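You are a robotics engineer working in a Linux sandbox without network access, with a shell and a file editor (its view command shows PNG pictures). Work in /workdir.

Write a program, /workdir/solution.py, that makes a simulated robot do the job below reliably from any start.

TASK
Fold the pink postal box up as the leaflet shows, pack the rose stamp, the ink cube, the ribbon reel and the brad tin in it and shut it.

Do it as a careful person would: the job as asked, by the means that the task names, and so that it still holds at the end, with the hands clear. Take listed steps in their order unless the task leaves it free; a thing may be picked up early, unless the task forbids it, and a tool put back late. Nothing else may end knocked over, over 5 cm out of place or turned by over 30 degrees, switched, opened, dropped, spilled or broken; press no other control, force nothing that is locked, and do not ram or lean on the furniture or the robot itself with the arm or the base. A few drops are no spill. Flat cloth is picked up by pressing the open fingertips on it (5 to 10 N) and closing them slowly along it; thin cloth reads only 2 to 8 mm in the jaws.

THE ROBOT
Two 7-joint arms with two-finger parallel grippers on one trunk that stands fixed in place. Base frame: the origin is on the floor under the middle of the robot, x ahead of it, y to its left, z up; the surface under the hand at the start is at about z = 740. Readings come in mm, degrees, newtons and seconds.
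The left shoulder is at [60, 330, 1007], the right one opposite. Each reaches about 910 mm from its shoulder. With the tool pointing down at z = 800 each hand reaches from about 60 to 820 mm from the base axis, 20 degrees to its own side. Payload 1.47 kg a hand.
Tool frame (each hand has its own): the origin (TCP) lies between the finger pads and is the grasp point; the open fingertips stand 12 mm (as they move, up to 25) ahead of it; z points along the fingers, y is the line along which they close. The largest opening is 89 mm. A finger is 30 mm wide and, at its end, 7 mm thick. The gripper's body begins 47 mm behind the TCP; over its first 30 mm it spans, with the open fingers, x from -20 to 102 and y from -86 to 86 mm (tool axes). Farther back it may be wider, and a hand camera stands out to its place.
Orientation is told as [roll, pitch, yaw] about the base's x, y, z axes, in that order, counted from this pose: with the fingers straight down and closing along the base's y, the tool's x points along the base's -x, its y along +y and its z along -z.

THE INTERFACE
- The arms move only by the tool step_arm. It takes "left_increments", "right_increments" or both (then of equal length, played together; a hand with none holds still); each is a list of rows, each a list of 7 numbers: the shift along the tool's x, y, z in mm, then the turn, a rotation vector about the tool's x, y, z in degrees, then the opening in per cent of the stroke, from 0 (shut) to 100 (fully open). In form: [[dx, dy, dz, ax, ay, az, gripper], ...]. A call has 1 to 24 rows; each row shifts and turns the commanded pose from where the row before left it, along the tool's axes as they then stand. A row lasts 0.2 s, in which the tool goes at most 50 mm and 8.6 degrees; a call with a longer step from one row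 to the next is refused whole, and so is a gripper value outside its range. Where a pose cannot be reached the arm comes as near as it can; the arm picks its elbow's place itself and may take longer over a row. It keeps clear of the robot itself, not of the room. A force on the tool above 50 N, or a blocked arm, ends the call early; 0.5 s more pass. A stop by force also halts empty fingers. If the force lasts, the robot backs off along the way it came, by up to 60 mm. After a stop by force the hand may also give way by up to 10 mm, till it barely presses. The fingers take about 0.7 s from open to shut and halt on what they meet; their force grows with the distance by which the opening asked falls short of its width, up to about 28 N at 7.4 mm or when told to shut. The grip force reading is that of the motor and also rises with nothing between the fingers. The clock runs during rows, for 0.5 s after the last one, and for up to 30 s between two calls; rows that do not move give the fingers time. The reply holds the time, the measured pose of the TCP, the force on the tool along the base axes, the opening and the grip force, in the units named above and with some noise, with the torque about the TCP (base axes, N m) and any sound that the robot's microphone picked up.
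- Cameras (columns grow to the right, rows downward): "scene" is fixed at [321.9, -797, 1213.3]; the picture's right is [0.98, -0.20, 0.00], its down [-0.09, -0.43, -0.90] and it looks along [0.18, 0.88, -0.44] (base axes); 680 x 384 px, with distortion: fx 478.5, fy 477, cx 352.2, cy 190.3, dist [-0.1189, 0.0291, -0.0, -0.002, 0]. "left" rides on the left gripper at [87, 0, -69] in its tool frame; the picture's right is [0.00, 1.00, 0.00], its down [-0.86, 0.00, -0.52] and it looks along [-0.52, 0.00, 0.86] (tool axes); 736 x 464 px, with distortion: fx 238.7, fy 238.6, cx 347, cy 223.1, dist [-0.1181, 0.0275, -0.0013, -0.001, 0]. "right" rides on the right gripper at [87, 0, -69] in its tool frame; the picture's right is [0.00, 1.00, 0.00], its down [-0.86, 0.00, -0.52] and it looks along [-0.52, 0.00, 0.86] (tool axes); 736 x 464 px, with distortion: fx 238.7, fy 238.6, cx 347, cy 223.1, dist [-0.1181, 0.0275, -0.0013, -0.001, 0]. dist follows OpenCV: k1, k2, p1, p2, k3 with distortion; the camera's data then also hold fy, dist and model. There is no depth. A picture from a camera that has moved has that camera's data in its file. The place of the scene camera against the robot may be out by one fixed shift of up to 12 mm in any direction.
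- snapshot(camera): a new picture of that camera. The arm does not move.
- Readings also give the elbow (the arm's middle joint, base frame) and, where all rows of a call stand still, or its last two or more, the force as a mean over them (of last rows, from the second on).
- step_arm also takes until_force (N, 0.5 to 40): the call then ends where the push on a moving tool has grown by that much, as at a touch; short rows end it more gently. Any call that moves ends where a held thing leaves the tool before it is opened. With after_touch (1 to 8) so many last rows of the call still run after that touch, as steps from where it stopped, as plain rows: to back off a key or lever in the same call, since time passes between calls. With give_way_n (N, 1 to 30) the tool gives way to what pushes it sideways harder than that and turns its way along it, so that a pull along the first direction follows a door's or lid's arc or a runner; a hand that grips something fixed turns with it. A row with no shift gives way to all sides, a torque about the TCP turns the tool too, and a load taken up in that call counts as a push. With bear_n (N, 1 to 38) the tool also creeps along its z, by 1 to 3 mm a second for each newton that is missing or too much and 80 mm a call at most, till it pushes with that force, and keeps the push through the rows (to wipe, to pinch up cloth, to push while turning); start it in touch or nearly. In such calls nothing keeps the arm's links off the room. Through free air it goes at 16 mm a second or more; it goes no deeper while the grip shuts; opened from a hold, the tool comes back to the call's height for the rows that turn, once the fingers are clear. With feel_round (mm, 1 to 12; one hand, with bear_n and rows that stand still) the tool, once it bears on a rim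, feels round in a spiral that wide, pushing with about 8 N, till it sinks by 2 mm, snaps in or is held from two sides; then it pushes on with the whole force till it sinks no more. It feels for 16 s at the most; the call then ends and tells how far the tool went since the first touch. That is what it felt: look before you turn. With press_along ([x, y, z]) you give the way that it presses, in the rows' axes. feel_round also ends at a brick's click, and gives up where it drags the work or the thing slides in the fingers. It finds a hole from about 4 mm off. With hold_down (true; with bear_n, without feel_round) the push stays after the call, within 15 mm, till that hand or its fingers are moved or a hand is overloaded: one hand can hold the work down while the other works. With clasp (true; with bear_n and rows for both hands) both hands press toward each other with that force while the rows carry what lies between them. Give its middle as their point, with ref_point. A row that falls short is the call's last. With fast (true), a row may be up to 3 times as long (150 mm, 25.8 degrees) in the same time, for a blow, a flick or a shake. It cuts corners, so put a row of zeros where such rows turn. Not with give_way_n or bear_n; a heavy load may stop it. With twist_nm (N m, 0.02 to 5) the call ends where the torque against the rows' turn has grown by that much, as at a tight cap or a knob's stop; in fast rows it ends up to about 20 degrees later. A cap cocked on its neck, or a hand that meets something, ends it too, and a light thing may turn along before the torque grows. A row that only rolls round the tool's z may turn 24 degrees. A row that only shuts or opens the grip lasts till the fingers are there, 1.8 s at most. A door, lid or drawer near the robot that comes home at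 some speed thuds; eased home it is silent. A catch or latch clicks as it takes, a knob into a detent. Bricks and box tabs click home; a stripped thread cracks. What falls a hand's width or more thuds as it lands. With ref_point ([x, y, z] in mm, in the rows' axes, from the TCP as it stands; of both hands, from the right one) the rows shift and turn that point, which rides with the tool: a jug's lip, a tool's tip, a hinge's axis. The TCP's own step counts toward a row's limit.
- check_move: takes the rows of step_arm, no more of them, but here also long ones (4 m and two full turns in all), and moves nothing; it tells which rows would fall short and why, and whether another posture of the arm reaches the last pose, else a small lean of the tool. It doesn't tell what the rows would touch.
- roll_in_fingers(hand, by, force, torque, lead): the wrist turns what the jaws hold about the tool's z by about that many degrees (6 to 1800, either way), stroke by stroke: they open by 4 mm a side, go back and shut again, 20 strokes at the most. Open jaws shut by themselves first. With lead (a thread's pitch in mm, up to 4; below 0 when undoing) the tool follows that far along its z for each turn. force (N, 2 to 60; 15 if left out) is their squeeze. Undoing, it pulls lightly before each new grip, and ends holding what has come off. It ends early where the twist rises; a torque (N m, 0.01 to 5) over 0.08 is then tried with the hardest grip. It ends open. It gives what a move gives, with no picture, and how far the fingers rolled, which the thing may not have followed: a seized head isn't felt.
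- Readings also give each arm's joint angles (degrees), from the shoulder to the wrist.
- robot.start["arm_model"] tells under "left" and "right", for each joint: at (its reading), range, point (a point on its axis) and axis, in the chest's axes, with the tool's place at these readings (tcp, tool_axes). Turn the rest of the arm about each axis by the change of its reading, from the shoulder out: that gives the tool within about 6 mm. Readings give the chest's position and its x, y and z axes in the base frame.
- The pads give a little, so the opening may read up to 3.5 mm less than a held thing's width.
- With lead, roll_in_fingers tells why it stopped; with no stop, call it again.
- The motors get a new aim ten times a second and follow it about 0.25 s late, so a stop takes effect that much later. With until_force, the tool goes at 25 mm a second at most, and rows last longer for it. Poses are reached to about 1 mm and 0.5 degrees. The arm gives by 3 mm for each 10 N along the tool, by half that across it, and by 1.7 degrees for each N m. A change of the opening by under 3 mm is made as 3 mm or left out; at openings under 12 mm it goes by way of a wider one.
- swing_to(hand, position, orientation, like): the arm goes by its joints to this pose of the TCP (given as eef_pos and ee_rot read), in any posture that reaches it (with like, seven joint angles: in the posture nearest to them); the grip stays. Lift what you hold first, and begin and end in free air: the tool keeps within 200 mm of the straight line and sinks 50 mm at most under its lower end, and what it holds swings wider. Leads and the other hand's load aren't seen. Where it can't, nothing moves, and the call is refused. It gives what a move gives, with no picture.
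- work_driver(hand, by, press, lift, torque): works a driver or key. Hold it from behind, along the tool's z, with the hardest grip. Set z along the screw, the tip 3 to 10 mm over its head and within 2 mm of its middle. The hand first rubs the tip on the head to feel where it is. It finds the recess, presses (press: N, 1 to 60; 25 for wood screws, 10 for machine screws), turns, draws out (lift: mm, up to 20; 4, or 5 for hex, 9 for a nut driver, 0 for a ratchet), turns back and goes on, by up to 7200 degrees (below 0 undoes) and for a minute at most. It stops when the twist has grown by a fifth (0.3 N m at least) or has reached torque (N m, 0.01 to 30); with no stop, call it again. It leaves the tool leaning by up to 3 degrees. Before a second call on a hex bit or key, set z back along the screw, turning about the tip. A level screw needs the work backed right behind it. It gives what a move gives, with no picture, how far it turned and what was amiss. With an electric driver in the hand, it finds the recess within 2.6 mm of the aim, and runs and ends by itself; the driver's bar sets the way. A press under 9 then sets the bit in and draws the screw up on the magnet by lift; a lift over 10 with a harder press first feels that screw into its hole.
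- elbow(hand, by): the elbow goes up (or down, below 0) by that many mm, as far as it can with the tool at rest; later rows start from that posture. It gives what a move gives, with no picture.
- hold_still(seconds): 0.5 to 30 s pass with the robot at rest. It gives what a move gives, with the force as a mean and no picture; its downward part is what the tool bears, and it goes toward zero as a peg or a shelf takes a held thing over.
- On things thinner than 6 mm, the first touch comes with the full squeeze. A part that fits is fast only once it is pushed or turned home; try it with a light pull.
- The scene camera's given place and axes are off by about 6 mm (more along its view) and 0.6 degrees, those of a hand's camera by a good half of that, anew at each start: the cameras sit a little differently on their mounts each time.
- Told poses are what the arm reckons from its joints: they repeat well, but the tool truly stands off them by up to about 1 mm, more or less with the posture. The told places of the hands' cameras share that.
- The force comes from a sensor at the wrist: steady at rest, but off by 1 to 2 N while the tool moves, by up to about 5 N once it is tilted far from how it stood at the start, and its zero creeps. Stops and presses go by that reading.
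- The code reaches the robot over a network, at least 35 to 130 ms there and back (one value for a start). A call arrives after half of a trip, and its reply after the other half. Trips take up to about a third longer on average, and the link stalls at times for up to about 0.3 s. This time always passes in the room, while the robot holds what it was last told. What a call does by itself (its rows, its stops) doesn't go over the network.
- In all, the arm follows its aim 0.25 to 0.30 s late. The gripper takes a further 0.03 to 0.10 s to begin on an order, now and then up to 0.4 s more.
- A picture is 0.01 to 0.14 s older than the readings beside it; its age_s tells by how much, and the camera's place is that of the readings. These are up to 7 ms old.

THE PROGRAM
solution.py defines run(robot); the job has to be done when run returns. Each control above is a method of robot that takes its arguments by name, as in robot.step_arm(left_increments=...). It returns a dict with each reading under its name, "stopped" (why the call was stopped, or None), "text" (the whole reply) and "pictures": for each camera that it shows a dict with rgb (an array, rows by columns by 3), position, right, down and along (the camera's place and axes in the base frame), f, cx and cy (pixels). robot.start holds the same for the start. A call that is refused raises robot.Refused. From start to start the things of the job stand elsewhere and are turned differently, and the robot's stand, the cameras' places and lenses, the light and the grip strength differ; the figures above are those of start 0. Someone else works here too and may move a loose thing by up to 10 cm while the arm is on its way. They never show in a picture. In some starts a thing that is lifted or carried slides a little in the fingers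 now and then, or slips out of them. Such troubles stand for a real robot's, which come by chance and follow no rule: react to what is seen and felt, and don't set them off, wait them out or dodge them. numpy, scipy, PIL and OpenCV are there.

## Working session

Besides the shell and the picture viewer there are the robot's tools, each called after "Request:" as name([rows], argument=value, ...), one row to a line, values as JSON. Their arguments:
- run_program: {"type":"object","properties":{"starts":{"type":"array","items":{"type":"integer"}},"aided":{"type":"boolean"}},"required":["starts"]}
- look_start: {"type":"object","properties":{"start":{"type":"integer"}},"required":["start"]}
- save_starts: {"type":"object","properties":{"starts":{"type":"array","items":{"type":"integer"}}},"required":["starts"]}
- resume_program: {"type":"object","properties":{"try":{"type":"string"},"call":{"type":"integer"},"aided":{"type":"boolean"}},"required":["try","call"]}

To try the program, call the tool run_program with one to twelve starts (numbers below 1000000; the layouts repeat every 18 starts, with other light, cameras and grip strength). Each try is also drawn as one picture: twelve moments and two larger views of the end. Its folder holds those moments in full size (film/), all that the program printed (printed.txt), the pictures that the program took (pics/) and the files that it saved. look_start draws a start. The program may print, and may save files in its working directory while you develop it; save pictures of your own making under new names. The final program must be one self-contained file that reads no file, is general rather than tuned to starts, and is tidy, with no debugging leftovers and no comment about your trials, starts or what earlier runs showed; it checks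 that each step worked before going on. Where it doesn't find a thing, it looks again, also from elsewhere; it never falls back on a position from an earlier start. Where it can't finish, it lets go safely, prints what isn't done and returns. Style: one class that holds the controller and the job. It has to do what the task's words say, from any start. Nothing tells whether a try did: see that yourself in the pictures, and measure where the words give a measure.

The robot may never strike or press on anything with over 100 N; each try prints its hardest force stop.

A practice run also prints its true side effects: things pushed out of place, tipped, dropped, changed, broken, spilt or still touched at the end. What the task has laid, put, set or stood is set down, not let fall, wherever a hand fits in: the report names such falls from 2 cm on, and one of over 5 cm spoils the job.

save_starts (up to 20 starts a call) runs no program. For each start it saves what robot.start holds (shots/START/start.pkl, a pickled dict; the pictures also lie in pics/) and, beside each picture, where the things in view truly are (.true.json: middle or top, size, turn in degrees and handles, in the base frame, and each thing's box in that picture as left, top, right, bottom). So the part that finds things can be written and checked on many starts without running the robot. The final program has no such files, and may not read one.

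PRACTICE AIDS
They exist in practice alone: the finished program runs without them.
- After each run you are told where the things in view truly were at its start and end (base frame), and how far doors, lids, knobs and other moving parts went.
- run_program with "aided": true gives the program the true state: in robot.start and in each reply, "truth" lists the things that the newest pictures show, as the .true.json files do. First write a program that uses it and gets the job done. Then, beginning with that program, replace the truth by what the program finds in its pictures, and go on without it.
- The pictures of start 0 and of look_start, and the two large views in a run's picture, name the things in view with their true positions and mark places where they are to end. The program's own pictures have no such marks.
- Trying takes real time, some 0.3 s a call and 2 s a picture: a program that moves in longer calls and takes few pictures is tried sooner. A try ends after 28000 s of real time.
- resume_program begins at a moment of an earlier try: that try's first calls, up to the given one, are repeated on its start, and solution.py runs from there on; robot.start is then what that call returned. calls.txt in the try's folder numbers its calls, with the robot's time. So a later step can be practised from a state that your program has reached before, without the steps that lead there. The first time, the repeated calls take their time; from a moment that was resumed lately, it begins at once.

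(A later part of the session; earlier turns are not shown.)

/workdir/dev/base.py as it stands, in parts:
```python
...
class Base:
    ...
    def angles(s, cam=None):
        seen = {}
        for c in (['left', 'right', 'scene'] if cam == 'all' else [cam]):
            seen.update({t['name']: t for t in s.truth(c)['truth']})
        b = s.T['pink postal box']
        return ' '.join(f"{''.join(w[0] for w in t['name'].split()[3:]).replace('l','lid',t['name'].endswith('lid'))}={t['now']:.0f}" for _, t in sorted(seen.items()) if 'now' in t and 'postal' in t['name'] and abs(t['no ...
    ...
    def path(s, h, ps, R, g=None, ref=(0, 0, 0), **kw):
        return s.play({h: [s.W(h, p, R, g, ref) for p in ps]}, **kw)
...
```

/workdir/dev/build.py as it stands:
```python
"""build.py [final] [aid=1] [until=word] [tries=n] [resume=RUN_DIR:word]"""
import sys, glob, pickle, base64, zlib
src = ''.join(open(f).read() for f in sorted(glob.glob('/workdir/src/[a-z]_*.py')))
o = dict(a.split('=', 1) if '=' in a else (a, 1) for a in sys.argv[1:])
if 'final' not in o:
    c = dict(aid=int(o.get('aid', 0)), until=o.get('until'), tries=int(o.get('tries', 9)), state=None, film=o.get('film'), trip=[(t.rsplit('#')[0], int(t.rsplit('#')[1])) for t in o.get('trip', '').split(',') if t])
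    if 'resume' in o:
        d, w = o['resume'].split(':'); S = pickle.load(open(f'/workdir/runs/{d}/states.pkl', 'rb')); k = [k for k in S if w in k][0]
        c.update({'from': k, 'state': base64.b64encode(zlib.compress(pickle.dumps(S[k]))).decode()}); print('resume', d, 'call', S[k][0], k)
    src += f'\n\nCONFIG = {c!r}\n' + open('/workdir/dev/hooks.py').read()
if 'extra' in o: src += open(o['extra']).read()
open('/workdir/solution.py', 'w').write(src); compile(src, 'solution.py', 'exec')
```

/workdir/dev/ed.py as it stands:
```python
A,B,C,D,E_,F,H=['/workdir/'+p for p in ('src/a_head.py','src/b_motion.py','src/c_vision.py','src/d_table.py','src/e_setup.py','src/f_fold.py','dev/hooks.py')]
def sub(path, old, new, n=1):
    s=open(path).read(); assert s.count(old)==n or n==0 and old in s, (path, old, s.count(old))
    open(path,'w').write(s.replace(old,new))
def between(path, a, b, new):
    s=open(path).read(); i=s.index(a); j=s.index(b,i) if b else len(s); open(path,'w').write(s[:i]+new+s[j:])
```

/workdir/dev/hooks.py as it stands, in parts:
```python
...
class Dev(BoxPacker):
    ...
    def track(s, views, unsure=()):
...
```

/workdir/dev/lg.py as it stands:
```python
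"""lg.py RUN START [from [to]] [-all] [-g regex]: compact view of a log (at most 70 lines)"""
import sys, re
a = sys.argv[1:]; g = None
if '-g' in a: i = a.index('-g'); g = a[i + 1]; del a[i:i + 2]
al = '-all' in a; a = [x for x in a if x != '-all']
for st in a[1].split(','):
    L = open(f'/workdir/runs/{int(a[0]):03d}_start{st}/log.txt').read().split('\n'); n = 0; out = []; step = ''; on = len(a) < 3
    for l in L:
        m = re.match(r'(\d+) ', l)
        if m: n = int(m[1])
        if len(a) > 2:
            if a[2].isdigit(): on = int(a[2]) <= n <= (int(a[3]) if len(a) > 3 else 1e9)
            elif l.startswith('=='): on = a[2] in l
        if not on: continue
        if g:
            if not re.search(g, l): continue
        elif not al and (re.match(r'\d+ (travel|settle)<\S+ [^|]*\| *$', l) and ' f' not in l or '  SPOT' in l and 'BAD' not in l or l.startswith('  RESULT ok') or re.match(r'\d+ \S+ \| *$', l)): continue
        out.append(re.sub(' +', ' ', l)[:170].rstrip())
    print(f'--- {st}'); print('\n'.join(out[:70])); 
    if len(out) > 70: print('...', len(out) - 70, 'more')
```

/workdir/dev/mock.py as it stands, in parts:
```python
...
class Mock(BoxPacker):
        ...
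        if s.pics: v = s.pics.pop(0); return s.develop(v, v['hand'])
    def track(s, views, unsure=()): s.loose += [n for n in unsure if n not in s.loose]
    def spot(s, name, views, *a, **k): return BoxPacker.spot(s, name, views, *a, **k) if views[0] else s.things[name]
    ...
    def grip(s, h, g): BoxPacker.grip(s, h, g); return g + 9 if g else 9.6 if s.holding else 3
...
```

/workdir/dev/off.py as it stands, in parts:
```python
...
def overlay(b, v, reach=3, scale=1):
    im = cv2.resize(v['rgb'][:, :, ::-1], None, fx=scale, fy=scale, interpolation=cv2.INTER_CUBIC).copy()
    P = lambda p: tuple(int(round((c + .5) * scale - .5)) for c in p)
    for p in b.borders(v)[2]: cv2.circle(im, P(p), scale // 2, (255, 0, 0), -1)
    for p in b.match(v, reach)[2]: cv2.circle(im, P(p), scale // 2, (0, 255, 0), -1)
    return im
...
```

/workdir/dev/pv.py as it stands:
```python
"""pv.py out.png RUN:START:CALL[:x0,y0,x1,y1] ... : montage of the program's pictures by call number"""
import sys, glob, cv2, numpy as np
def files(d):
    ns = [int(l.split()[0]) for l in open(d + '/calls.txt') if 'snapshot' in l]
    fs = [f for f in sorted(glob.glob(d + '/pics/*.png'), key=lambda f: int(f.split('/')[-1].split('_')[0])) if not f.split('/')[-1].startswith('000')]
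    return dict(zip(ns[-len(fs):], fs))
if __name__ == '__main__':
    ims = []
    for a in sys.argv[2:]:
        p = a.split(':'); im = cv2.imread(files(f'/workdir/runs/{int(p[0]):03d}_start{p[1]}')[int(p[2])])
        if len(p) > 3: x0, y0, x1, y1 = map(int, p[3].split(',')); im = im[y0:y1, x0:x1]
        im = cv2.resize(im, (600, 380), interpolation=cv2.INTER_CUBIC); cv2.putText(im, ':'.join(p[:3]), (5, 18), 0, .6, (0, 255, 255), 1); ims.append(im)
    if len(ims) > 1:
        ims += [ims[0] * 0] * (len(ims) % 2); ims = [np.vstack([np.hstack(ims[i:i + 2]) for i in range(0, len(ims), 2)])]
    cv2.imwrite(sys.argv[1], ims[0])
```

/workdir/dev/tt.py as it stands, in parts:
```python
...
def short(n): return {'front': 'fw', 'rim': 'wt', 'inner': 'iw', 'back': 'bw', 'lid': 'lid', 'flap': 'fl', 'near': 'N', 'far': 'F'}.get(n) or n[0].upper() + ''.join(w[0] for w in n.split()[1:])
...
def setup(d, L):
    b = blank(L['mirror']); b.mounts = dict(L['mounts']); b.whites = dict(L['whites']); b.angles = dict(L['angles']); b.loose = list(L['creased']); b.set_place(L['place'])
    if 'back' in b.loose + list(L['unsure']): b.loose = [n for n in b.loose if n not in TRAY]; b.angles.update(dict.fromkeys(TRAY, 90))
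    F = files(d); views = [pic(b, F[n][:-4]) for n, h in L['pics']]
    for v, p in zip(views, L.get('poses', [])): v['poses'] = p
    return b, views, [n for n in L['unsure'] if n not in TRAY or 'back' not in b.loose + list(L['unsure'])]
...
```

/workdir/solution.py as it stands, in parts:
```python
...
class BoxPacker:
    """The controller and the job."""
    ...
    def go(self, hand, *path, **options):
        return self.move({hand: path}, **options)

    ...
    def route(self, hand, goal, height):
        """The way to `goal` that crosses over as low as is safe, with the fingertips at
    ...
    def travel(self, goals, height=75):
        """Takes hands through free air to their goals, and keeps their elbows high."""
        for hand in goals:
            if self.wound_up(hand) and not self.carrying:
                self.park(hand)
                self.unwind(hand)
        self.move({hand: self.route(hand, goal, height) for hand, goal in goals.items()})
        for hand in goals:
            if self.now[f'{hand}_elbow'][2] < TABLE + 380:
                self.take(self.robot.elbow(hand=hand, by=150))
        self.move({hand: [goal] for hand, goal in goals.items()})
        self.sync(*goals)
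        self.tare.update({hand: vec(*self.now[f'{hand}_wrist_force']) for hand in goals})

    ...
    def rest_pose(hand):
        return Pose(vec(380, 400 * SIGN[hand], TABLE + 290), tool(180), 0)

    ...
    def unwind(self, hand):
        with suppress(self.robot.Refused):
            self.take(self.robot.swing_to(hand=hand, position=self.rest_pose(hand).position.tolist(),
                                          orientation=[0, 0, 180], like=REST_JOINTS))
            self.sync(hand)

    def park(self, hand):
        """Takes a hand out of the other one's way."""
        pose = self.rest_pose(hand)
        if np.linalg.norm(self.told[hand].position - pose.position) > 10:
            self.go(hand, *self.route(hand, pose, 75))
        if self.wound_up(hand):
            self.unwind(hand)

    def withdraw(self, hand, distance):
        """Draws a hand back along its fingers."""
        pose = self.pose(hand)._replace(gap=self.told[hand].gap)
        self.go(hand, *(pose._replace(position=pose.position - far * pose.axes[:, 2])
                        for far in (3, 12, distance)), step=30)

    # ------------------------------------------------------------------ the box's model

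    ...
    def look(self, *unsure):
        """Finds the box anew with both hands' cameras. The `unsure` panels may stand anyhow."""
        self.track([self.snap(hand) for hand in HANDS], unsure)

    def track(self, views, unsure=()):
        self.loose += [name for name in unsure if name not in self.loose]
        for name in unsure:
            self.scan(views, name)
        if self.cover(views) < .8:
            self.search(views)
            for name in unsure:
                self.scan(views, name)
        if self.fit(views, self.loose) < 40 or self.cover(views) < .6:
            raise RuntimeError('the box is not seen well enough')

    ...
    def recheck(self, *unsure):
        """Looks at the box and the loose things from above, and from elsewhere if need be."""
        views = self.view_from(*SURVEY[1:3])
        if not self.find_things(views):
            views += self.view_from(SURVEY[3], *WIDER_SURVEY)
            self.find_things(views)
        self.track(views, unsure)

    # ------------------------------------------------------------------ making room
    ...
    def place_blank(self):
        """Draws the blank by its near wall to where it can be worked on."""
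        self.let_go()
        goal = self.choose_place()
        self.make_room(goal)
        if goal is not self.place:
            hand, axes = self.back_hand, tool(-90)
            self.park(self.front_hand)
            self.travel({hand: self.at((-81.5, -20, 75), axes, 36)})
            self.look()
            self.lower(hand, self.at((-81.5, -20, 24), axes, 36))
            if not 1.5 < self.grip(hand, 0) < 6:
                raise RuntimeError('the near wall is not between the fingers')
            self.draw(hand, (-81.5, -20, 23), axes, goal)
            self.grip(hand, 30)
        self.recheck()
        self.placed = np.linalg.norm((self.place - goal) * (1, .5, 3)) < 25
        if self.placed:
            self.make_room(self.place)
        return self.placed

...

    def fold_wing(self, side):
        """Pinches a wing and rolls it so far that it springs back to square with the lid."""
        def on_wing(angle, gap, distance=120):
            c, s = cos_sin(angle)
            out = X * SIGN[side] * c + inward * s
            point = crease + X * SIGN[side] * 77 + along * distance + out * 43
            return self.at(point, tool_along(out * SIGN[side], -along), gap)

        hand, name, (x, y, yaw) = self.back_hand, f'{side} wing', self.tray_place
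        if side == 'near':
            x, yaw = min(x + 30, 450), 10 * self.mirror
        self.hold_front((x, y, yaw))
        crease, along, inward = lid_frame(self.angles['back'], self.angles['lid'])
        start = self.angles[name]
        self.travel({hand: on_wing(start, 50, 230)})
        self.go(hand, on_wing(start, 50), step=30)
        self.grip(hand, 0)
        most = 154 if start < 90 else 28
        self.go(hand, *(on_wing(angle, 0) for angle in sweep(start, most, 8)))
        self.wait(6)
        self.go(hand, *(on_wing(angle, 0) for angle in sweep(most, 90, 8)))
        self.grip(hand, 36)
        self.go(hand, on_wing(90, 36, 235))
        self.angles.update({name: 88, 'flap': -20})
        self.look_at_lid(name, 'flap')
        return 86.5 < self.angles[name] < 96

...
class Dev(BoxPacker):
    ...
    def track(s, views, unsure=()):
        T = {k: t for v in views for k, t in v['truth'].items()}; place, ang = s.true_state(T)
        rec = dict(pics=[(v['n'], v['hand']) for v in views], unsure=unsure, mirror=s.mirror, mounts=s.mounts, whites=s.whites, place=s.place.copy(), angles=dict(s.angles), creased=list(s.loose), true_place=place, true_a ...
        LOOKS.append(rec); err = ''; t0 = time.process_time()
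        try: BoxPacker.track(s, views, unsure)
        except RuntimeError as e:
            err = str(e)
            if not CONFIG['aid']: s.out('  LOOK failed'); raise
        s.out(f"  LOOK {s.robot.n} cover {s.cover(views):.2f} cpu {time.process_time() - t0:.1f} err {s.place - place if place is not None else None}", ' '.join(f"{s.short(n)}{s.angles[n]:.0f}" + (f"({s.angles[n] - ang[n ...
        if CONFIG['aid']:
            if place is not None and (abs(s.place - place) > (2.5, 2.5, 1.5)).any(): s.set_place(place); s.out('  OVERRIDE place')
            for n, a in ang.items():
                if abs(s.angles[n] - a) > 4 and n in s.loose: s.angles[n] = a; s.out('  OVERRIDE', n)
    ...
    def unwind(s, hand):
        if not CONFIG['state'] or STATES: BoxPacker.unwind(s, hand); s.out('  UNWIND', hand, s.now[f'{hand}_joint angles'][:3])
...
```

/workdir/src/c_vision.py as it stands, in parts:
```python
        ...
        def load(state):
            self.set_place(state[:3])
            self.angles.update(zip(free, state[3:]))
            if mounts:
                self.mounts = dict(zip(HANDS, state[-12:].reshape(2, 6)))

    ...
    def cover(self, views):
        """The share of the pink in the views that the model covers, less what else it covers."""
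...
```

```bash
cd /workdir/dev; cat > cv.py <<'EOF'
import sys; sys.path.insert(0,'/workdir/dev')
from tt import *
for d in ('076_start39','076_start47','076_start36'):
    d='/workdir/runs/'+d
    Ls=[L for L in pickle.load(open(d+'/looks.pkl','rb')) if L['where'].startswith('recheck')]
    for L in Ls[-5:]:
        b,views,unsure=setup(d,L); err=''
        try: b.track(views,unsure)
        except RuntimeError: err='FAIL'
        print(d[-7:],L['pics'][-1][0],err,round(b.cover(views),2),[round(b.cover([v]),2) for v in views],[int((v['votes']>0).sum()) for v in views],(b.place-L['true_place']).round(1) if L['true_place'] is not None else None,{short(n):(round(b.angles[n]),round(L['true_angles'].get(n,-999))) for n in unsure})
        if err and '39' in d[-2:]: cv2.imwrite('/tmp/a.png', np.vstack([np.hstack([overlay(b, v) for v in views[i:i+2]]) for i in (0,2)]))
EOF
python3 cv.py
```

```text
start39 499  0.72 [np.float64(0.8), np.float64(0.65), np.float64(0.65), np.float64(0.72)] [503, 344, 310, 379] [ 0.4 -0.6 -0.6] {'bw': (25, -999), 'lid': (-1, -1), 'Fw': (89, 89), 'fl': (69, 68), 'Nw': (90, 90)}
start39 614 FAIL 0.57 [np.float64(0.38), np.float64(0.64), np.float64(0.58), np.float64(0.56)] [147, 375, 229, 221] [ 0.3 -0.2  0.2] {'bw': (81, -999), 'lid': (87, 81), 'Fw': (90, 90), 'fl': (71, 92), 'Nw': (89, -999)}
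start39 628 FAIL 0.58 [np.float64(0.39), np.float64(0.66), np.float64(0.59), np.float64(0.55)] [138, 369, 236, 216] [ 0.4 -0.8  0.1] {'bw': (86, -999), 'lid': (81, 81), 'Fw': (90, 90), 'fl': (78, 92), 'Nw': (89, -999)}
start39 643 FAIL 0.58 [np.float64(0.37), np.float64(0.66), np.float64(0.59), np.float64(0.54)] [144, 360, 236, 215] [ 0.4 -0.6 -0. ] {'bw': (86, -999), 'lid': (81, 81), 'Fw': (90, 90), 'fl': (79, 92), 'Nw': (89, -999)}
start39 657 FAIL 0.57 [np.float64(0.38), np.float64(0.66), np.float64(0.57), np.float64(0.55)] [142, 363, 240, 216] [ 0.4 -0.8  0.2] {'bw': (86, -999), 'lid': (81, 81), 'Fw': (90, 90), 'fl': (78, 92), 'Nw': (89, -999)}
start47 511  0.73 [np.float64(0.63), np.float64(0.8), np.float64(0.73), np.float64(0.68)] [249, 594, 414, 365] [ 1.2 -0.1  0.1] {'bw': (29, 27), 'lid': (-2, -1), 'Fw': (94, 90), 'fl': (60, 61), 'Nw': (91, 90)}
start47 650 FAIL 0.58 [np.float64(0.63), np.float64(0.57), np.float64(0.56), np.float64(0.57)] [265, 254, 248, 245] [-0.2  1.1  0.5] {'bw': (85, 87), 'lid': (85, 83), 'Fw': (90, 90), 'fl': (77, 92), 'Nw': (90, -999)}
start47 665 FAIL 0.59 [np.float64(0.65), np.float64(0.57), np.float64(0.54), np.float64(0.57)] [259, 257, 256, 250] [-0.2  0.6  0.5] {'bw': (85, 87), 'lid': (85, 83), 'Fw': (90, 90), 'fl': (78, 92), 'Nw': (90, -999)}
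start47 680 FAIL 0.59 [np.float64(0.66), np.float64(0.57), np.float64(0.54), np.float64(0.56)] [261, 255, 259, 247] [-0.1  0.6  0.5] {'bw': (85, 87), 'lid': (85, 83), 'Fw': (90, 90), 'fl': (79, 92), 'Nw': (90, -999)}
start47 695 FAIL 0.59 [np.float64(0.66), np.float64(0.56), np.float64(0.55), np.float64(0.57)] [259, 256, 259, 249] [-0.1  0.6  0.6] {'bw': (85, 87), 'lid': (85, 83), 'Fw': (90, 90), 'fl': (80, 92), 'Nw': (90, -999)}
start36 313  0.73 [np.float64(0.63), np.float64(0.76), np.float64(0.73), np.float64(0.74)] [244, 670, 387, 363] [-1.7  2.   0.2] {'bw': (41, 34), 'lid': (-17, -2)}
start36 393  0.77 [np.float64(0.65), np.float64(0.79), np.float64(0.78), np.float64(0.78)] [268, 606, 399, 342] [-0.7  1.1  0. ] {'bw': (30, 28), 'lid': (-2, 0), 'Fw': (89, 89), 'fl': (65, 65), 'Nw': (91, 90)}
start36 472  0.75 [np.float64(0.64), np.float64(0.76), np.float64(0.78), np.float64(0.79)] [243, 573, 368, 349] [-1.4  1.8 -0.1] {'bw': (23, 22), 'lid': (-2, -1), 'Fw': (92, 89), 'fl': (68, 69), 'Nw': (90, 90)}
start36 504  0.75 [np.float64(0.62), np.float64(0.76), np.float64(0.79), np.float64(0.78)] [242, 571, 363, 348] [-1.3  1.8 -0.1] {'bw': (23, 22), 'lid': (-2, -1), 'Fw': (90, 89), 'fl': (68, 69), 'Nw': (90, 90)}
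start36 600  0.62 [np.float64(0.64), np.float64(0.54), np.float64(0.64), np.float64(0.69)] [252, 266, 216, 219] [-1.5  1.7 -0.2] {'bw': (85, 87), 'lid': (84, 83), 'Fw': (89, 90), 'fl': (69, 92), 'Nw': (95, -999)}
```

View /tmp/a.png

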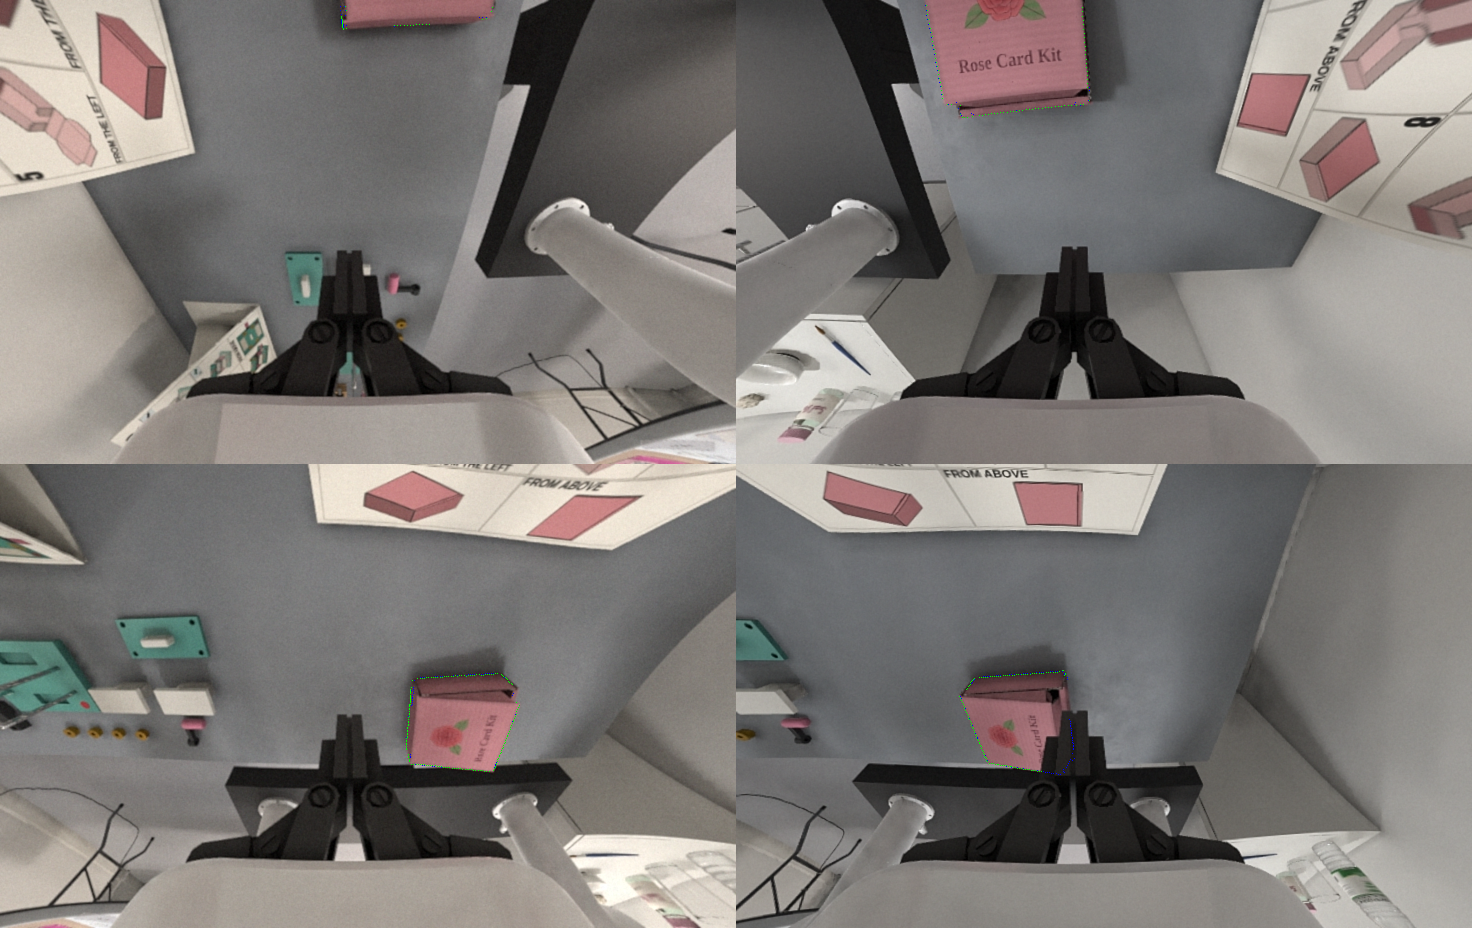

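```bash
cd /workdir; python3 dev/lg.py 76 36 "far wing" | cut -c1-170 | tail -42; python3 dev/lg.py 76 36 "back wall" | cut -c1-150 | sed -n 14,50p
```

```text
297 grip<back_off:1399 F-0.7,79.8,21.8 f2,-0,8 g9.6/28 K37.5,-204.6,123.3 g48 | fl-24 Fw90
298 withdraw<back_off:1400 F-0.8,79.9,21.6 f-1,1,11 g9.6/28 K36.5,-274.9,179.2 g48 |
299 let_go:1037 F-0.4,79.0,22.4 g9.6/28 |
300 grip<let_go:1038 F0.1,79.0,22.6 g32 | wt89
301 withdraw<let_go:1039 F-0.6,79.4,124.0 g32 |
302 park:399 F-15.1,399.2,266.2 | bw34
303 park:399 K-60.3,-399.7,265.7 |
 UNWIND right [31.4, -37.0, -33.5]
 LOOK 313 cover 0.73 cpu 3.9 err [-1.7 2. 0.2] bw41(+7) lid-17(-15)
 LOOK 317 cover 0.93 cpu 0.1 err [-1.2 -0.1 0.1]
318 hold_front:1023 F-0.0,78.3,59.5 g32 K164.7,-161.5,269.7 |
319 lower<hold_front:1024 F0.1,78.6,21.7 g32 |
320 grip<hold_front:1026 F0.1,78.3,21.6 g9.6/28 | iw92
321 hold_front:1030 F0.0,78.4,21.6 f2,-1,6 g9.6/28 |
322 travel<fold_wing:1291 F-0.0,78.4,21.3 f0,2,12 g9.6/28 K120.0,-320.8,148.7 g50 |
323 travel<fold_wing:1291 F-0.0,78.2,21.3 f-2,1,8 g9.6/28 |
324 fold_wing:1292 F-0.4,78.2,21.3 f-1,-0,6 g9.6/28 K119.4,-227.1,92.9 g50 |
325 grip<fold_wing:1293 F-0.4,78.6,21.1 f1,-1,5 g9.6/28 K119.2,-224.7,90.8 |
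326 fold_wing:1295 F-0.9,79.4,20.7 f-2,-0,5 g9.6/28 K37.2,-216.8,108.8 |
327 wait<fold_wing:1296 F-1.0,79.6,20.3 f1,1,7 g9.6/28 |
328 fold_wing:1297 F-1.0,79.6,20.3 f-1,-0,6 g9.6/28 K75.8,-204.6,129.2 | Fw80
329 grip<fold_wing:1298 F-1.0,79.8,20.3 f-2,0,7 g9.6/28 K76.4,-204.0,129.7 g36 | Fw71
330 fold_wing:1299 K75.2,-302.2,189.1 g36 |
331 park:399 F-1.4,79.7,19.8 f1,-1,3 g9.6/28 K-58.8,-400.0,266.1 | bw32
332 unwind:391 F-1.6,79.9,19.6 f-1,0,6 g9.6/28 |
 UNWIND right [31.4, -37.2, -33.3]
333 unwind:391 | bw33
 UNWIND right [31.3, -37.2, -33.2]
334 travel<look_at_lid:1274 F-1.6,80.0,19.4 f-1,0,8 g9.6/29 K0.5,-235.3,235.4 | @416,5,3,0
335 travel<look_at_lid:1274 F-1.7,80.1,19.4 f1,0,5 g9.6/28 |
 LOOK 337 cover 0.92 cpu 1.2 err [-0.9 -0.8 0.1] bw35 Fw72 fl-26(-2)
 RESULT no
338 hold_front:1030 K2.1,-236.7,235.5 | @414,5,3,1
339 travel<fold_wing:1291 F-1.2,79.4,19.5 f-1,-0,5 g9.6/28 K90.3,-297.1,185.3 g50 |
341 fold_wing:1292 F-1.2,79.4,19.3 f1,-0,7 g9.6/28 K89.9,-204.6,128.1 g50 |
342 grip<fold_wing:1293 F-1.1,79.3,19.3 f-1,0,7 g9.6/28 K89.7,-202.5,127.3 g2.8/25 |
343 fold_wing:1295 F-2.3,79.6,19.3 f-1,-1,4 g9.6/28 K38.1,-215.9,109.0 g3.2/25 | fl-48 Fw152
345 fold_wing:1297 F-2.0,79.7,19.2 f1,-2,2 g9.6/28 K76.3,-202.4,129.9 f-1,2,-1 g2.8/25 | fl-26 Fw90
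346 grip<fold_wing:1298 F-2.0,80.6,19.1 f-1,0,6 g9.6/28 K76.8,-203.5,129.9 g36 |
347 fold_wing:1299 F-2.0,80.7,19.0 f-2,0,4 g9.6/28 K76.9,-301.0,190.9 g36 |
349 travel<look_at_lid:1274 F-2.0,80.6,19.0 f0,-0,3 g9.6/28 |
 LOOK 351 cover 0.91 cpu 1.2 err [-1.2 -0.2 0.1] bw36 Fw88 fl-28(-2)
245 hold_front:1030 F0.1,78.9,21.2 f-0,2,11 g9.6/28 |
246 raise_back:1265 F-0.4,78.8,21.2 f0,-0,6 g9.6/28 K1.9,-57.2,220.4 | lid10 fl2
 SNAG test trip
 BACKOFF
248 back_off:1397 K3.5,-58.4,220.6 |
249 withdraw<back_off:1400 F-0.6,78.6,21.3 f1,-1,4 g9.6/28 K4.6,-122.0,284.4 | bw31
250 let_go:1037 F-0.2,78.4,21.2 f-2,0,4 g9.6/28 |
251 grip<let_go:1038 F-0.4,78.4,21.4 g32 | wt91
252 withdraw<let_go:1039 F-1.8,79.1,121.4 g32 |
253 park:399 F-18.9,401.3,264.2 | lid-1
254 park:399 K-64.1,-398.4,265.0 |
 LOOK 262 cover 0.80 cpu 2.2 err [-0.4 1.2 -0.5] bw31(-1)
263 park:399 F-15.3,400.3,265.4 K160.6,-162.0,269.3 |
 UNWIND left [31.5, -37.0, -33.7]
 UNWIND left [31.6, -37.0, -33.7]
 LOOK 269 cover 0.94 cpu 0.1 err [-0.3 0.2 -0.5]
270 hold_front:1023 F-0.0,78.5,60.2 g32 K160.6,-160.8,269.4 |
271 lower<hold_front:1024 F0.6,78.7,23.1 g32 |
272 grip<hold_front:1026 F0.7,78.5,23.0 g9.6/28 | iw90
273 hold_front:1030 F-0.4,78.9,22.6 f0,-1,7 g9.6/28 | @419,2,3,1
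275 travel<raise_back:1259 F0.2,79.0,22.2 f2,-1,7 g9.6/28 |
 LOOK 277 cover 0.96 cpu 0.5 err [-0.4 -0.5 0.2] bw31
278 raise_back:1261 F0.9,84.2,23.0 g9.6/28 K3.3,-364.6,69.6 | @419,5,3,13 z761
279 raise_back:1262 K-0.8,-302.1,19.1 |
280 raise_back:1263 F0.8,78.5,22.9 f-1,1,3 g9.6/28 | @419,2,3,1
281 hold_front:1030 F0.3,79.1,22.2 f1,-1,6 g9.6/28 |
282 raise_back:1265 F-0.5,78.9,22.1 f-2,0,8 g9.6/28 K-0.9,-56.2,220.5 | lid8
284 raise_back:1267 F-0.7,79.1,22.0 f1,0,6 g9.6/28 K-0.9,-345.2,121.1 |
285 travel<look_at_lid:1274 F-0.4,79.3,22.0 f-2,-0,8 g9.6/28 K-0.8,-234.3,235.4 |
 LOOK 288 cover 0.92 cpu 1.0 err [-0.6 -0.7 0.2] bw39 lid-1
```

```bash
cd /workdir; grep -h -E "grip<fold_(flap|wing)" runs/06[78]_start*/log.txt runs/076*/log.txt | grep -o -E "K[-0-9.,]+( f[-0-9,]+)? g[0-9]\.[0-9]" | awk '{print $NF}' | sort | uniq -c; cd dev && python3 - <<'EOF'
from ed import *
sub(B, """                self.park(hand)
                self.unwind(hand)
""", """                self.park(hand)
""")
between(B, "    def park(self, hand):", "    def withdraw(", '''    def park(self, hand):
        """Takes a hand out of the other one's way."""
        pose, wound_up = self.rest_pose(hand), self.wound_up(hand)
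        if np.linalg.norm(self.told[hand].position - pose.position) > 10:
            self.go(hand, *self.route(hand, pose, 75))
        if wound_up or self.wound_up(hand):
            self.unwind(hand)

''')
sub(C, """    def track(self, views, unsure=()):
        self.loose += [name for name in unsure if name not in self.loose]
""", """    def loosen(self, *names):
        \"\"\"From now on the angles of these panels are measured at each look.\"\"\"
        self.loose += [name for name in names if name not in self.loose]

    def track(self, views, unsure=(), least_cover=.6):
        self.loosen(*unsure)
""")
sub(C, "or self.cover(views) < .6:", "or self.cover(views) < least_cover:")
sub(E_, """        \"\"\"Looks at the box and the loose things from above, and from elsewhere if need be.\"\"\"""",
 """        \"\"\"Looks at the box and the loose things from above, and from elsewhere if need be.
        From there much of the pink in view is that of the leaflet's drawings.\"\"\"""")
sub(E_, "        self.track(views, unsure)\n", "        self.track(views, unsure, .4)\n")
sub(F, """    def fold_wing(self, side):""", """    def pinch(self, hand, name):
        self.loosen(name)
        if not 1.5 < self.grip(hand, 0) < 8:
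            raise RuntimeError(f'the {name} is not between the fingers')

    def fold_wing(self, side):""")
sub(F, """        self.grip(hand, 0)
        most = 154 if start < 90 else 28
""", """        self.pinch(hand, name)
        most = 154 if start < 94 else 28
""")
sub(F, """step=30)
        self.grip(hand, 0)
        self.go(hand, *(on_flap""", """step=30)
        self.pinch(hand, 'flap')
        self.go(hand, *(on_flap""")
sub(H, "    def track(s, views, unsure=()):", "    def track(s, views, unsure=(), least=.6):")
sub(H, "try: BoxPacker.track(s, views, unsure)", "try: BoxPacker.track(s, views, unsure, least)")
EOF
cd ..; python3 dev/build.py final; wc solution.py; awk 'length>110' solution.py | wc -l; python3 -m pyflakes solution.py 2>&1 | head; time python3 dev/mock.py 20 21 27 2>&1 | tail -20
```

```text
      2 g2.6
     11 g2.7
     19 g2.8
     23 g2.9
      6 g3.0
      1 g3.1
      5 g3.2
      2 g3.3
 1466  8712 73906 solution.py
0
python3.13: No module named pyflakes
   place [512.59  88.13 -48.97] -> [445.   0.   0.] edge 352.0
Traceback (most recent call last):
  File "/workdir/dev/mock.py", line 56, in <module>
    r = Robot(k); r.b = b = Mock(r); b.pics = pickle.load(open(f'/workdir/runs/060_start{k}/views.pkl', 'rb')); b.work(); print(k, r.calls, 'calls', round(r.now['t']), 's')
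                                                                                                                ~~~~~~^^
  File "job", line 1454, in work
  File "/workdir/dev/mock.py", line 52, in attempt
    s.what = what; t, c = s.now['t'], time.process_time(); ok = step(*a); w = s.robot.worst.get(what, [0] * 4)
                                                                ~~~~^^^^
  File "job", line 861, in place_blank
  File "job", line 791, in recheck
TypeError: Mock.track() takes from 2 to 3 positional arguments but 4 were given
real	0m10.029s
user	0m9.724s
sys	0m0.367s
```

```bash
cd /workdir; grep -n "def track" dev/mock.py; sed -i 's/def track(s, views, unsure=())/def track(s, views, unsure=(), least=.6)/' dev/mock.py; time python3 dev/mock.py 20 21 2>&1 | tail -24 | cut -c1-150; python3 dev/build.py final; grep -n -i -E "trip|truth|debug|start [0-9]|run [0-9]|open\(" solution.py
```

```text
38:    def track(s, views, unsure=()): s.loose += [n for n in unsure if n not in s.loose]
   place [512.59  88.13 -48.97] -> [445.   0.   0.] edge 352.0
Stopped: the far wing is not between the fingers. Not done: fold the far wing, fold the near wing, fold the flap, pack the rose stamp, pack the ink cu
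20 145 calls 268 s
   place [470.29 -68.69   4.46] -> [415. -40.   4.] edge 252.0
   carry ribbon reel [643. -87.   0.] -> [636. 124.] left [135.    -8.49   8.49] 139.0 clear 10 8
draw the blank within reach            True  37s cpu  1.1 hands 66 table 20 strain [591.  71.] clutter 9
Stopped: the far wing is not between the fingers. Not done: fold the far wing, fold the near wing, fold the flap, pack the rose stamp, pack the ink cu
21 157 calls 276 s
real	0m20.711s
user	0m20.749s
sys	0m0.403s
```

Request:
run_program(starts=[100,101,102,103,104,105,106,107,108,109])

```text
start 100: the program ran to its end; ended at 617 s after 392 calls; force stops 0; side effects: none; picture: runs/077_start100/film.png
truly, at the start (base frame, mm): pink postal box middle [385.0, -8.0, 741.0], turned 162.0 degrees; rose stamp middle [630.0, 85.0, 750.0], turned 173.0 degrees; pink postal box inside top [385.0, -9.0, 743.0], turned 162.0 degrees; ink cube middle [618.0, 10.0, 750.0], turned 97.0 degrees; ribbon reel middle [620.0, -51.0, 750.0], turned -3.0 degrees; brad tin middle [607.0, -281.0, 750.0], turned -19.0 degrees; pink postal box left back ear middle [454.0, -142.0, 741.0], turned to 0.0 degrees (shut 90.0, open 0.0); pink postal box left lid wing middle [411.0, -240.0, 741.0], turned to 0.0 degrees (shut 90.0, open 0.0); pink postal box wall top middle [428.0, 122.0, 741.0], turned to -0.0 degrees (shut 90.0, open 0.0); pink postal box front wall middle [419.0, 94.0, 741.0], turned to -0.0 degrees (shut 90.0, open 0.0); pink postal box inner wall middle [437.0, 149.0, 741.0], turned to -0.0 degrees (shut 90.0, open 0.0); pink postal box back wall middle [352.0, -109.0, 741.0], turned to -0.0 degrees (shut 90.0, open 0.0); pink postal box lid middle [320.0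, -206.0, 741.0], turned to -0.0 degrees (shut 90.0, open 0.0); pink postal box left front ear middle [521.0, 61.0, 741.0], turned to -0.0 degrees (shut 90.0, open 0.0); pink postal box left side middle [487.0, -41.0, 741.0], turned to -0.0 degrees (shut 90.0, open 0.0); pink postal box right front ear middle [317.0, 128.0, 741.0], turned to -0.0 degrees (shut 90.0, open 0.0)
truly, at the end (base frame, mm): pink postal box middle [409.0, 4.0, 741.0], turned 177.0 degrees; pink postal box wall top middle [413.0, 83.0, 793.0], turned to 90.0 degrees (shut 90.0, open 0.0); pink postal box back wall middle [405.0, -78.0, 767.0], turned to 87.5 degrees (shut 90.0, open 0.0); pink postal box front wall middle [413.0, 86.0, 767.0], turned to 89.4 degrees (shut 90.0, open 0.0); pink postal box lid flap middle [412.0, 74.0, 771.0], turned to 86.9 degrees (shut 90.0, open 0.0); pink postal box inner wall middle [413.0, 79.0, 767.0], turned to 89.2 degrees (shut 90.0, open 0.0); pink postal box lid middle [409.0, -3.0, 792.0], turned to 92.8 degrees (shut 90.0, open 0.0); pink postal box left lid wing middle [486.0, -4.0, 772.0], turned to 89.0 degrees (shut 90.0, open 0.0); pink postal box left side middle [490.0, 0.0, 767.0], turned to 91.4 degrees (shut 90.0, open 0.0); pink postal box right lid wing middle [332.0, 4.0, 772.0], turned to 89.1 degrees (shut 90.0, open 0.0); pink postal box right side middle [328.0, 8.0, 767.0], turned to 91.3 degrees (shut 90.0, open 0.0); feed table middle [454.0, 430.0, 765.0], turned -90.0 degrees; crank middle [349.0, 465.0, 750.0], turned 0.0 degrees; bridge plate middle [554.0, 460.0, 755.0], turned -90.0 degrees; postal box leaflet middle [798.0, -15.0, 873.0], turned -93.0 degrees; feed table middle [454.0, 560.0, 765.0], turned -90.0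 degrees
truly, parts that move: pink postal box left back ear turns from 90 (shut) to 0 (open) degrees: 0 at the start, -75.1 to 155.3 on the way, 89.5 at the end; pink postal box left lid wing turns from 90 (shut) to 0 (open) degrees: 0 at the start, -0.3 to 152.2 on the way, 89 at the end; pink postal box wall top turns from 90 (shut) to 0 (open) degrees: -0 at the start, -0 to 94.5 on the way, 90 at the end; pink postal box front wall turns from 90 (shut) to 0 (open) degrees: -0 at the start, -0.2 to 90.6 on the way, 89.4 at the end; pink postal box inner wall turns from 90 (shut) to 0 (open) degrees: -0 at the start, -0 to 138.8 on the way, 89.2 at the end; pink postal box back wall turns from 90 (shut) to 0 (open) degrees: -0 at the start, -1.5 to 90.5 on the way, 87.5 at the end; pink postal box lid turns from 90 (shut) to 0 (open) degrees: -0 at the start, -2.9 to 92.8 on the way, 92.8 at the end; pink postal box left front ear turns from 90 (shut) to 0 (open) degrees: -0 at the start, -75.2 to 156.5 on the way, 89.6 at the end
The box is folded, packed and shut.

start 101: the program ran to its end; ended at 686 s after 433 calls; force stops 0; side effects: none; picture: runs/077_start101/film.png
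truly, at the start (base frame, mm): pink postal box middle [495.0, 111.0, 741.0], turned 161.0 degrees; rose stamp middle [694.0, 224.0, 750.0], turned 69.0 degrees; pink postal box inside top [495.0, 110.0, 743.0], turned 161.0 degrees; ink cube middle [672.0, 132.0, 750.0], turned -109.0 degrees; ribbon reel middle [656.0, -81.0, 750.0], turned -6.0 degrees; brad tin middle [582.0, -296.0, 750.0], turned -64.0 degrees; pink postal box lid middle [426.0, -86.0, 741.0], turned to 0.0 degrees (shut 90.0, open 0.0); pink postal box left lid wing middle [517.0, -121.0, 741.0], turned to 0.0 degrees (shut 90.0, open 0.0); pink postal box lid flap middle [394.0, -178.0, 741.0], turned to 0.0 degrees (shut 90.0, open 0.0); pink postal box right lid wing middle [334.0, -58.0, 741.0], turned to 0.0 degrees (shut 90.0, open 0.0); pink postal box back wall middle [460.0, 10.0, 741.0], turned to -0.0 degrees (shut 90.0, open 0.0); pink postal box left back ear middle [561.0, -25.0, 741.0], turned to 0.0 degrees (shut 90.0, open 0.0); pink postal box right side middle [394.0, 146.0, 741.0], turned to -0.0 degrees (shut 90.0, open 0.0); pink postal box right front ear middle [430.0, 248.0, 741.0], turned to -0.0 degrees (shut 90.0, open 0.0); pink postal box right back ear middle [359.0, 46.0, 741.0], turned to 0.0 degrees (shut 90.0, open 0.0); pink postal box front wall middle [531.0, 213.0, 741.0], turned to -0.0 degrees (shut 90.0, open 0.0)
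truly, at the end (base frame, mm): pink postal box middle [418.0, 12.0, 741.0], turned 176.0 degrees; pink postal box wall top middle [424.0, 91.0, 793.0], turned to 89.7 degrees (shut 90.0, open 0.0); pink postal box lid flap middle [423.0, 82.0, 773.0], turned to 87.6 degrees (shut 90.0, open 0.0); pink postal box front wall middle [424.0, 94.0, 767.0], turned to 89.4 degrees (shut 90.0, open 0.0); pink postal box inner wall middle [423.0, 87.0, 767.0], turned to 89.5 degrees (shut 90.0, open 0.0); pink postal box back wall middle [411.0, -70.0, 767.0], turned to 87.5 degrees (shut 90.0, open 0.0); pink postal box lid middle [417.0, 5.0, 793.0], turned to 92.0 degrees (shut 90.0, open 0.0); pink postal box left lid wing middle [494.0, 3.0, 774.0], turned to 89.1 degrees (shut 90.0, open 0.0); pink postal box left side middle [498.0, 6.0, 767.0], turned to 91.4 degrees (shut 90.0, open 0.0); pink postal box right lid wing middle [340.0, 14.0, 774.0], turned to 89.2 degrees (shut 90.0, open 0.0); pink postal box right side middle [337.0, 18.0, 767.0], turned to 91.4 degrees (shut 90.0, open 0.0); feed table middle [504.0, 430.0, 765.0], turned -90.0 degrees; crank middle [399.0, 465.0, 750.0], turned 0.0 degrees; bridge plate middle [604.0, 460.0, 755.0], turned -90.0 degrees; postal box leaflet middle [813.0, -45.0, 873.0], turned -91.0 degrees; feed table middle [504.0, 560.0, 765.0], turned -90.0 degrees
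truly, parts that move: pink postal box lid turns from 90 (shut) to 0 (open) degrees: 0 at the start, -2.9 to 92 on the way, 92 at the end; pink postal box left lid wing turns from 90 (shut) to 0 (open) degrees: 0 at the start, 0 to 152.2 on the way, 89.1 at the end; pink postal box lid flap turns from 90 (shut) to 0 (open) degrees: 0 at the start, -47.7 to 113.4 on the way, 87.6 at the end; pink postal box right lid wing turns from 90 (shut) to 0 (open) degrees: 0 at the start, -0.3 to 152.4 on the way, 89.2 at the end; pink postal box back wall turns from 90 (shut) to 0 (open) degrees: -0 at the start, -1.9 to 90.5 on the way, 87.5 at the end; pink postal box left back ear turns from 90 (shut) to 0 (open) degrees: 0 at the start, -75.4 to 156.1 on the way, 89.5 at the end; pink postal box right side turns from 90 (shut) to 0 (open) degrees: -0 at the start, -0 to 157.8 on the way, 91.4 at the end; pink postal box right front ear turns from 90 (shut) to 0 (open) degrees: -0 at the start, -68.2 to 157.4 on the way, 89.6 at the end
The box is folded, packed and shut.

start 102: the program ran to its end; ended at 600 s after 388 calls; force stops 0; side effects: none; picture: runs/077_start102/film.png
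truly, at the start (base frame, mm): pink postal box middle [409.0, -51.0, 741.0], turned -178.0 degrees; rose stamp middle [629.0, 90.0, 750.0], turned 20.0 degrees; pink postal box inside top [409.0, -53.0, 743.0], turned -178.0 degrees; ink cube middle [644.0, 155.0, 750.0], turned 17.0 degrees; ribbon reel middle [630.0, -99.0, 750.0], turned 58.0 degrees; brad tin middle [632.0, -298.0, 750.0], turned 8.0 degrees; pink postal box lid middle [415.0, -261.0, 741.0], turned to 0.0 degrees (shut 90.0, open 0.0); pink postal box left lid wing middle [512.0, -261.0, 741.0], turned to 0.0 degrees (shut 90.0, open 0.0); pink postal box lid flap middle [418.0, -358.0, 741.0], turned to 0.0 degrees (shut 90.0, open 0.0); pink postal box back wall middle [412.0, -159.0, 741.0], turned to -0.0 degrees (shut 90.0, open 0.0); pink postal box left back ear middle [519.0, -155.0, 741.0], turned to 0.0 degrees (shut 90.0, open 0.0); pink postal box right lid wing middle [318.0, -267.0, 741.0], turned to 0.0 degrees (shut 90.0, open 0.0); pink postal box inner wall middle [404.0, 113.0, 741.0], turned to -0.0 degrees (shut 90.0, open 0.0); pink postal box right back ear middle [305.0, -161.0, 741.0], turned to 0.0 degrees (shut 90.0, open 0.0); pink postal box wall top middle [405.0, 85.0, 741.0], turned to -0.0 degrees (shut 90.0, open 0.0); pink postal box front wall middle [405.0, 56.0, 741.0], turned to -0.0 degrees (shut 90.0, open 0.0)
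truly, at the end (base frame, mm): pink postal box middle [418.0, 13.0, 741.0], turned 177.0 degrees; pink postal box wall top middle [422.0, 91.0, 793.0], turned to 90.0 degrees (shut 90.0, open 0.0); pink postal box front wall middle [422.0, 95.0, 767.0], turned to 89.4 degrees (shut 90.0, open 0.0); pink postal box lid flap middle [421.0, 83.0, 771.0], turned to 87.2 degrees (shut 90.0, open 0.0); pink postal box back wall middle [413.0, -70.0, 767.0], turned to 87.5 degrees (shut 90.0, open 0.0); pink postal box inner wall middle [422.0, 87.0, 767.0], turned to 89.2 degrees (shut 90.0, open 0.0); pink postal box lid middle [417.0, 6.0, 792.0], turned to 92.5 degrees (shut 90.0, open 0.0); pink postal box left lid wing middle [495.0, 5.0, 773.0], turned to 88.9 degrees (shut 90.0, open 0.0); pink postal box left side middle [498.0, 9.0, 767.0], turned to 91.3 degrees (shut 90.0, open 0.0); feed table middle [454.0, 330.0, 765.0], turned -90.0 degrees; pink postal box right lid wing middle [340.0, 13.0, 773.0], turned to 89.3 degrees (shut 90.0, open 0.0); pink postal box right side middle [337.0, 17.0, 767.0], turned to 91.3 degrees (shut 90.0, open 0.0); crank middle [349.0, 365.0, 750.0], turned 0.0 degrees; bridge plate middle [554.0, 360.0, 755.0], turned -90.0 degrees; feed table middle [454.0, 460.0, 765.0], turned -90.0 degrees; postal box leaflet middle [802.0, -62.0, 873.0], turned -87.0 degrees
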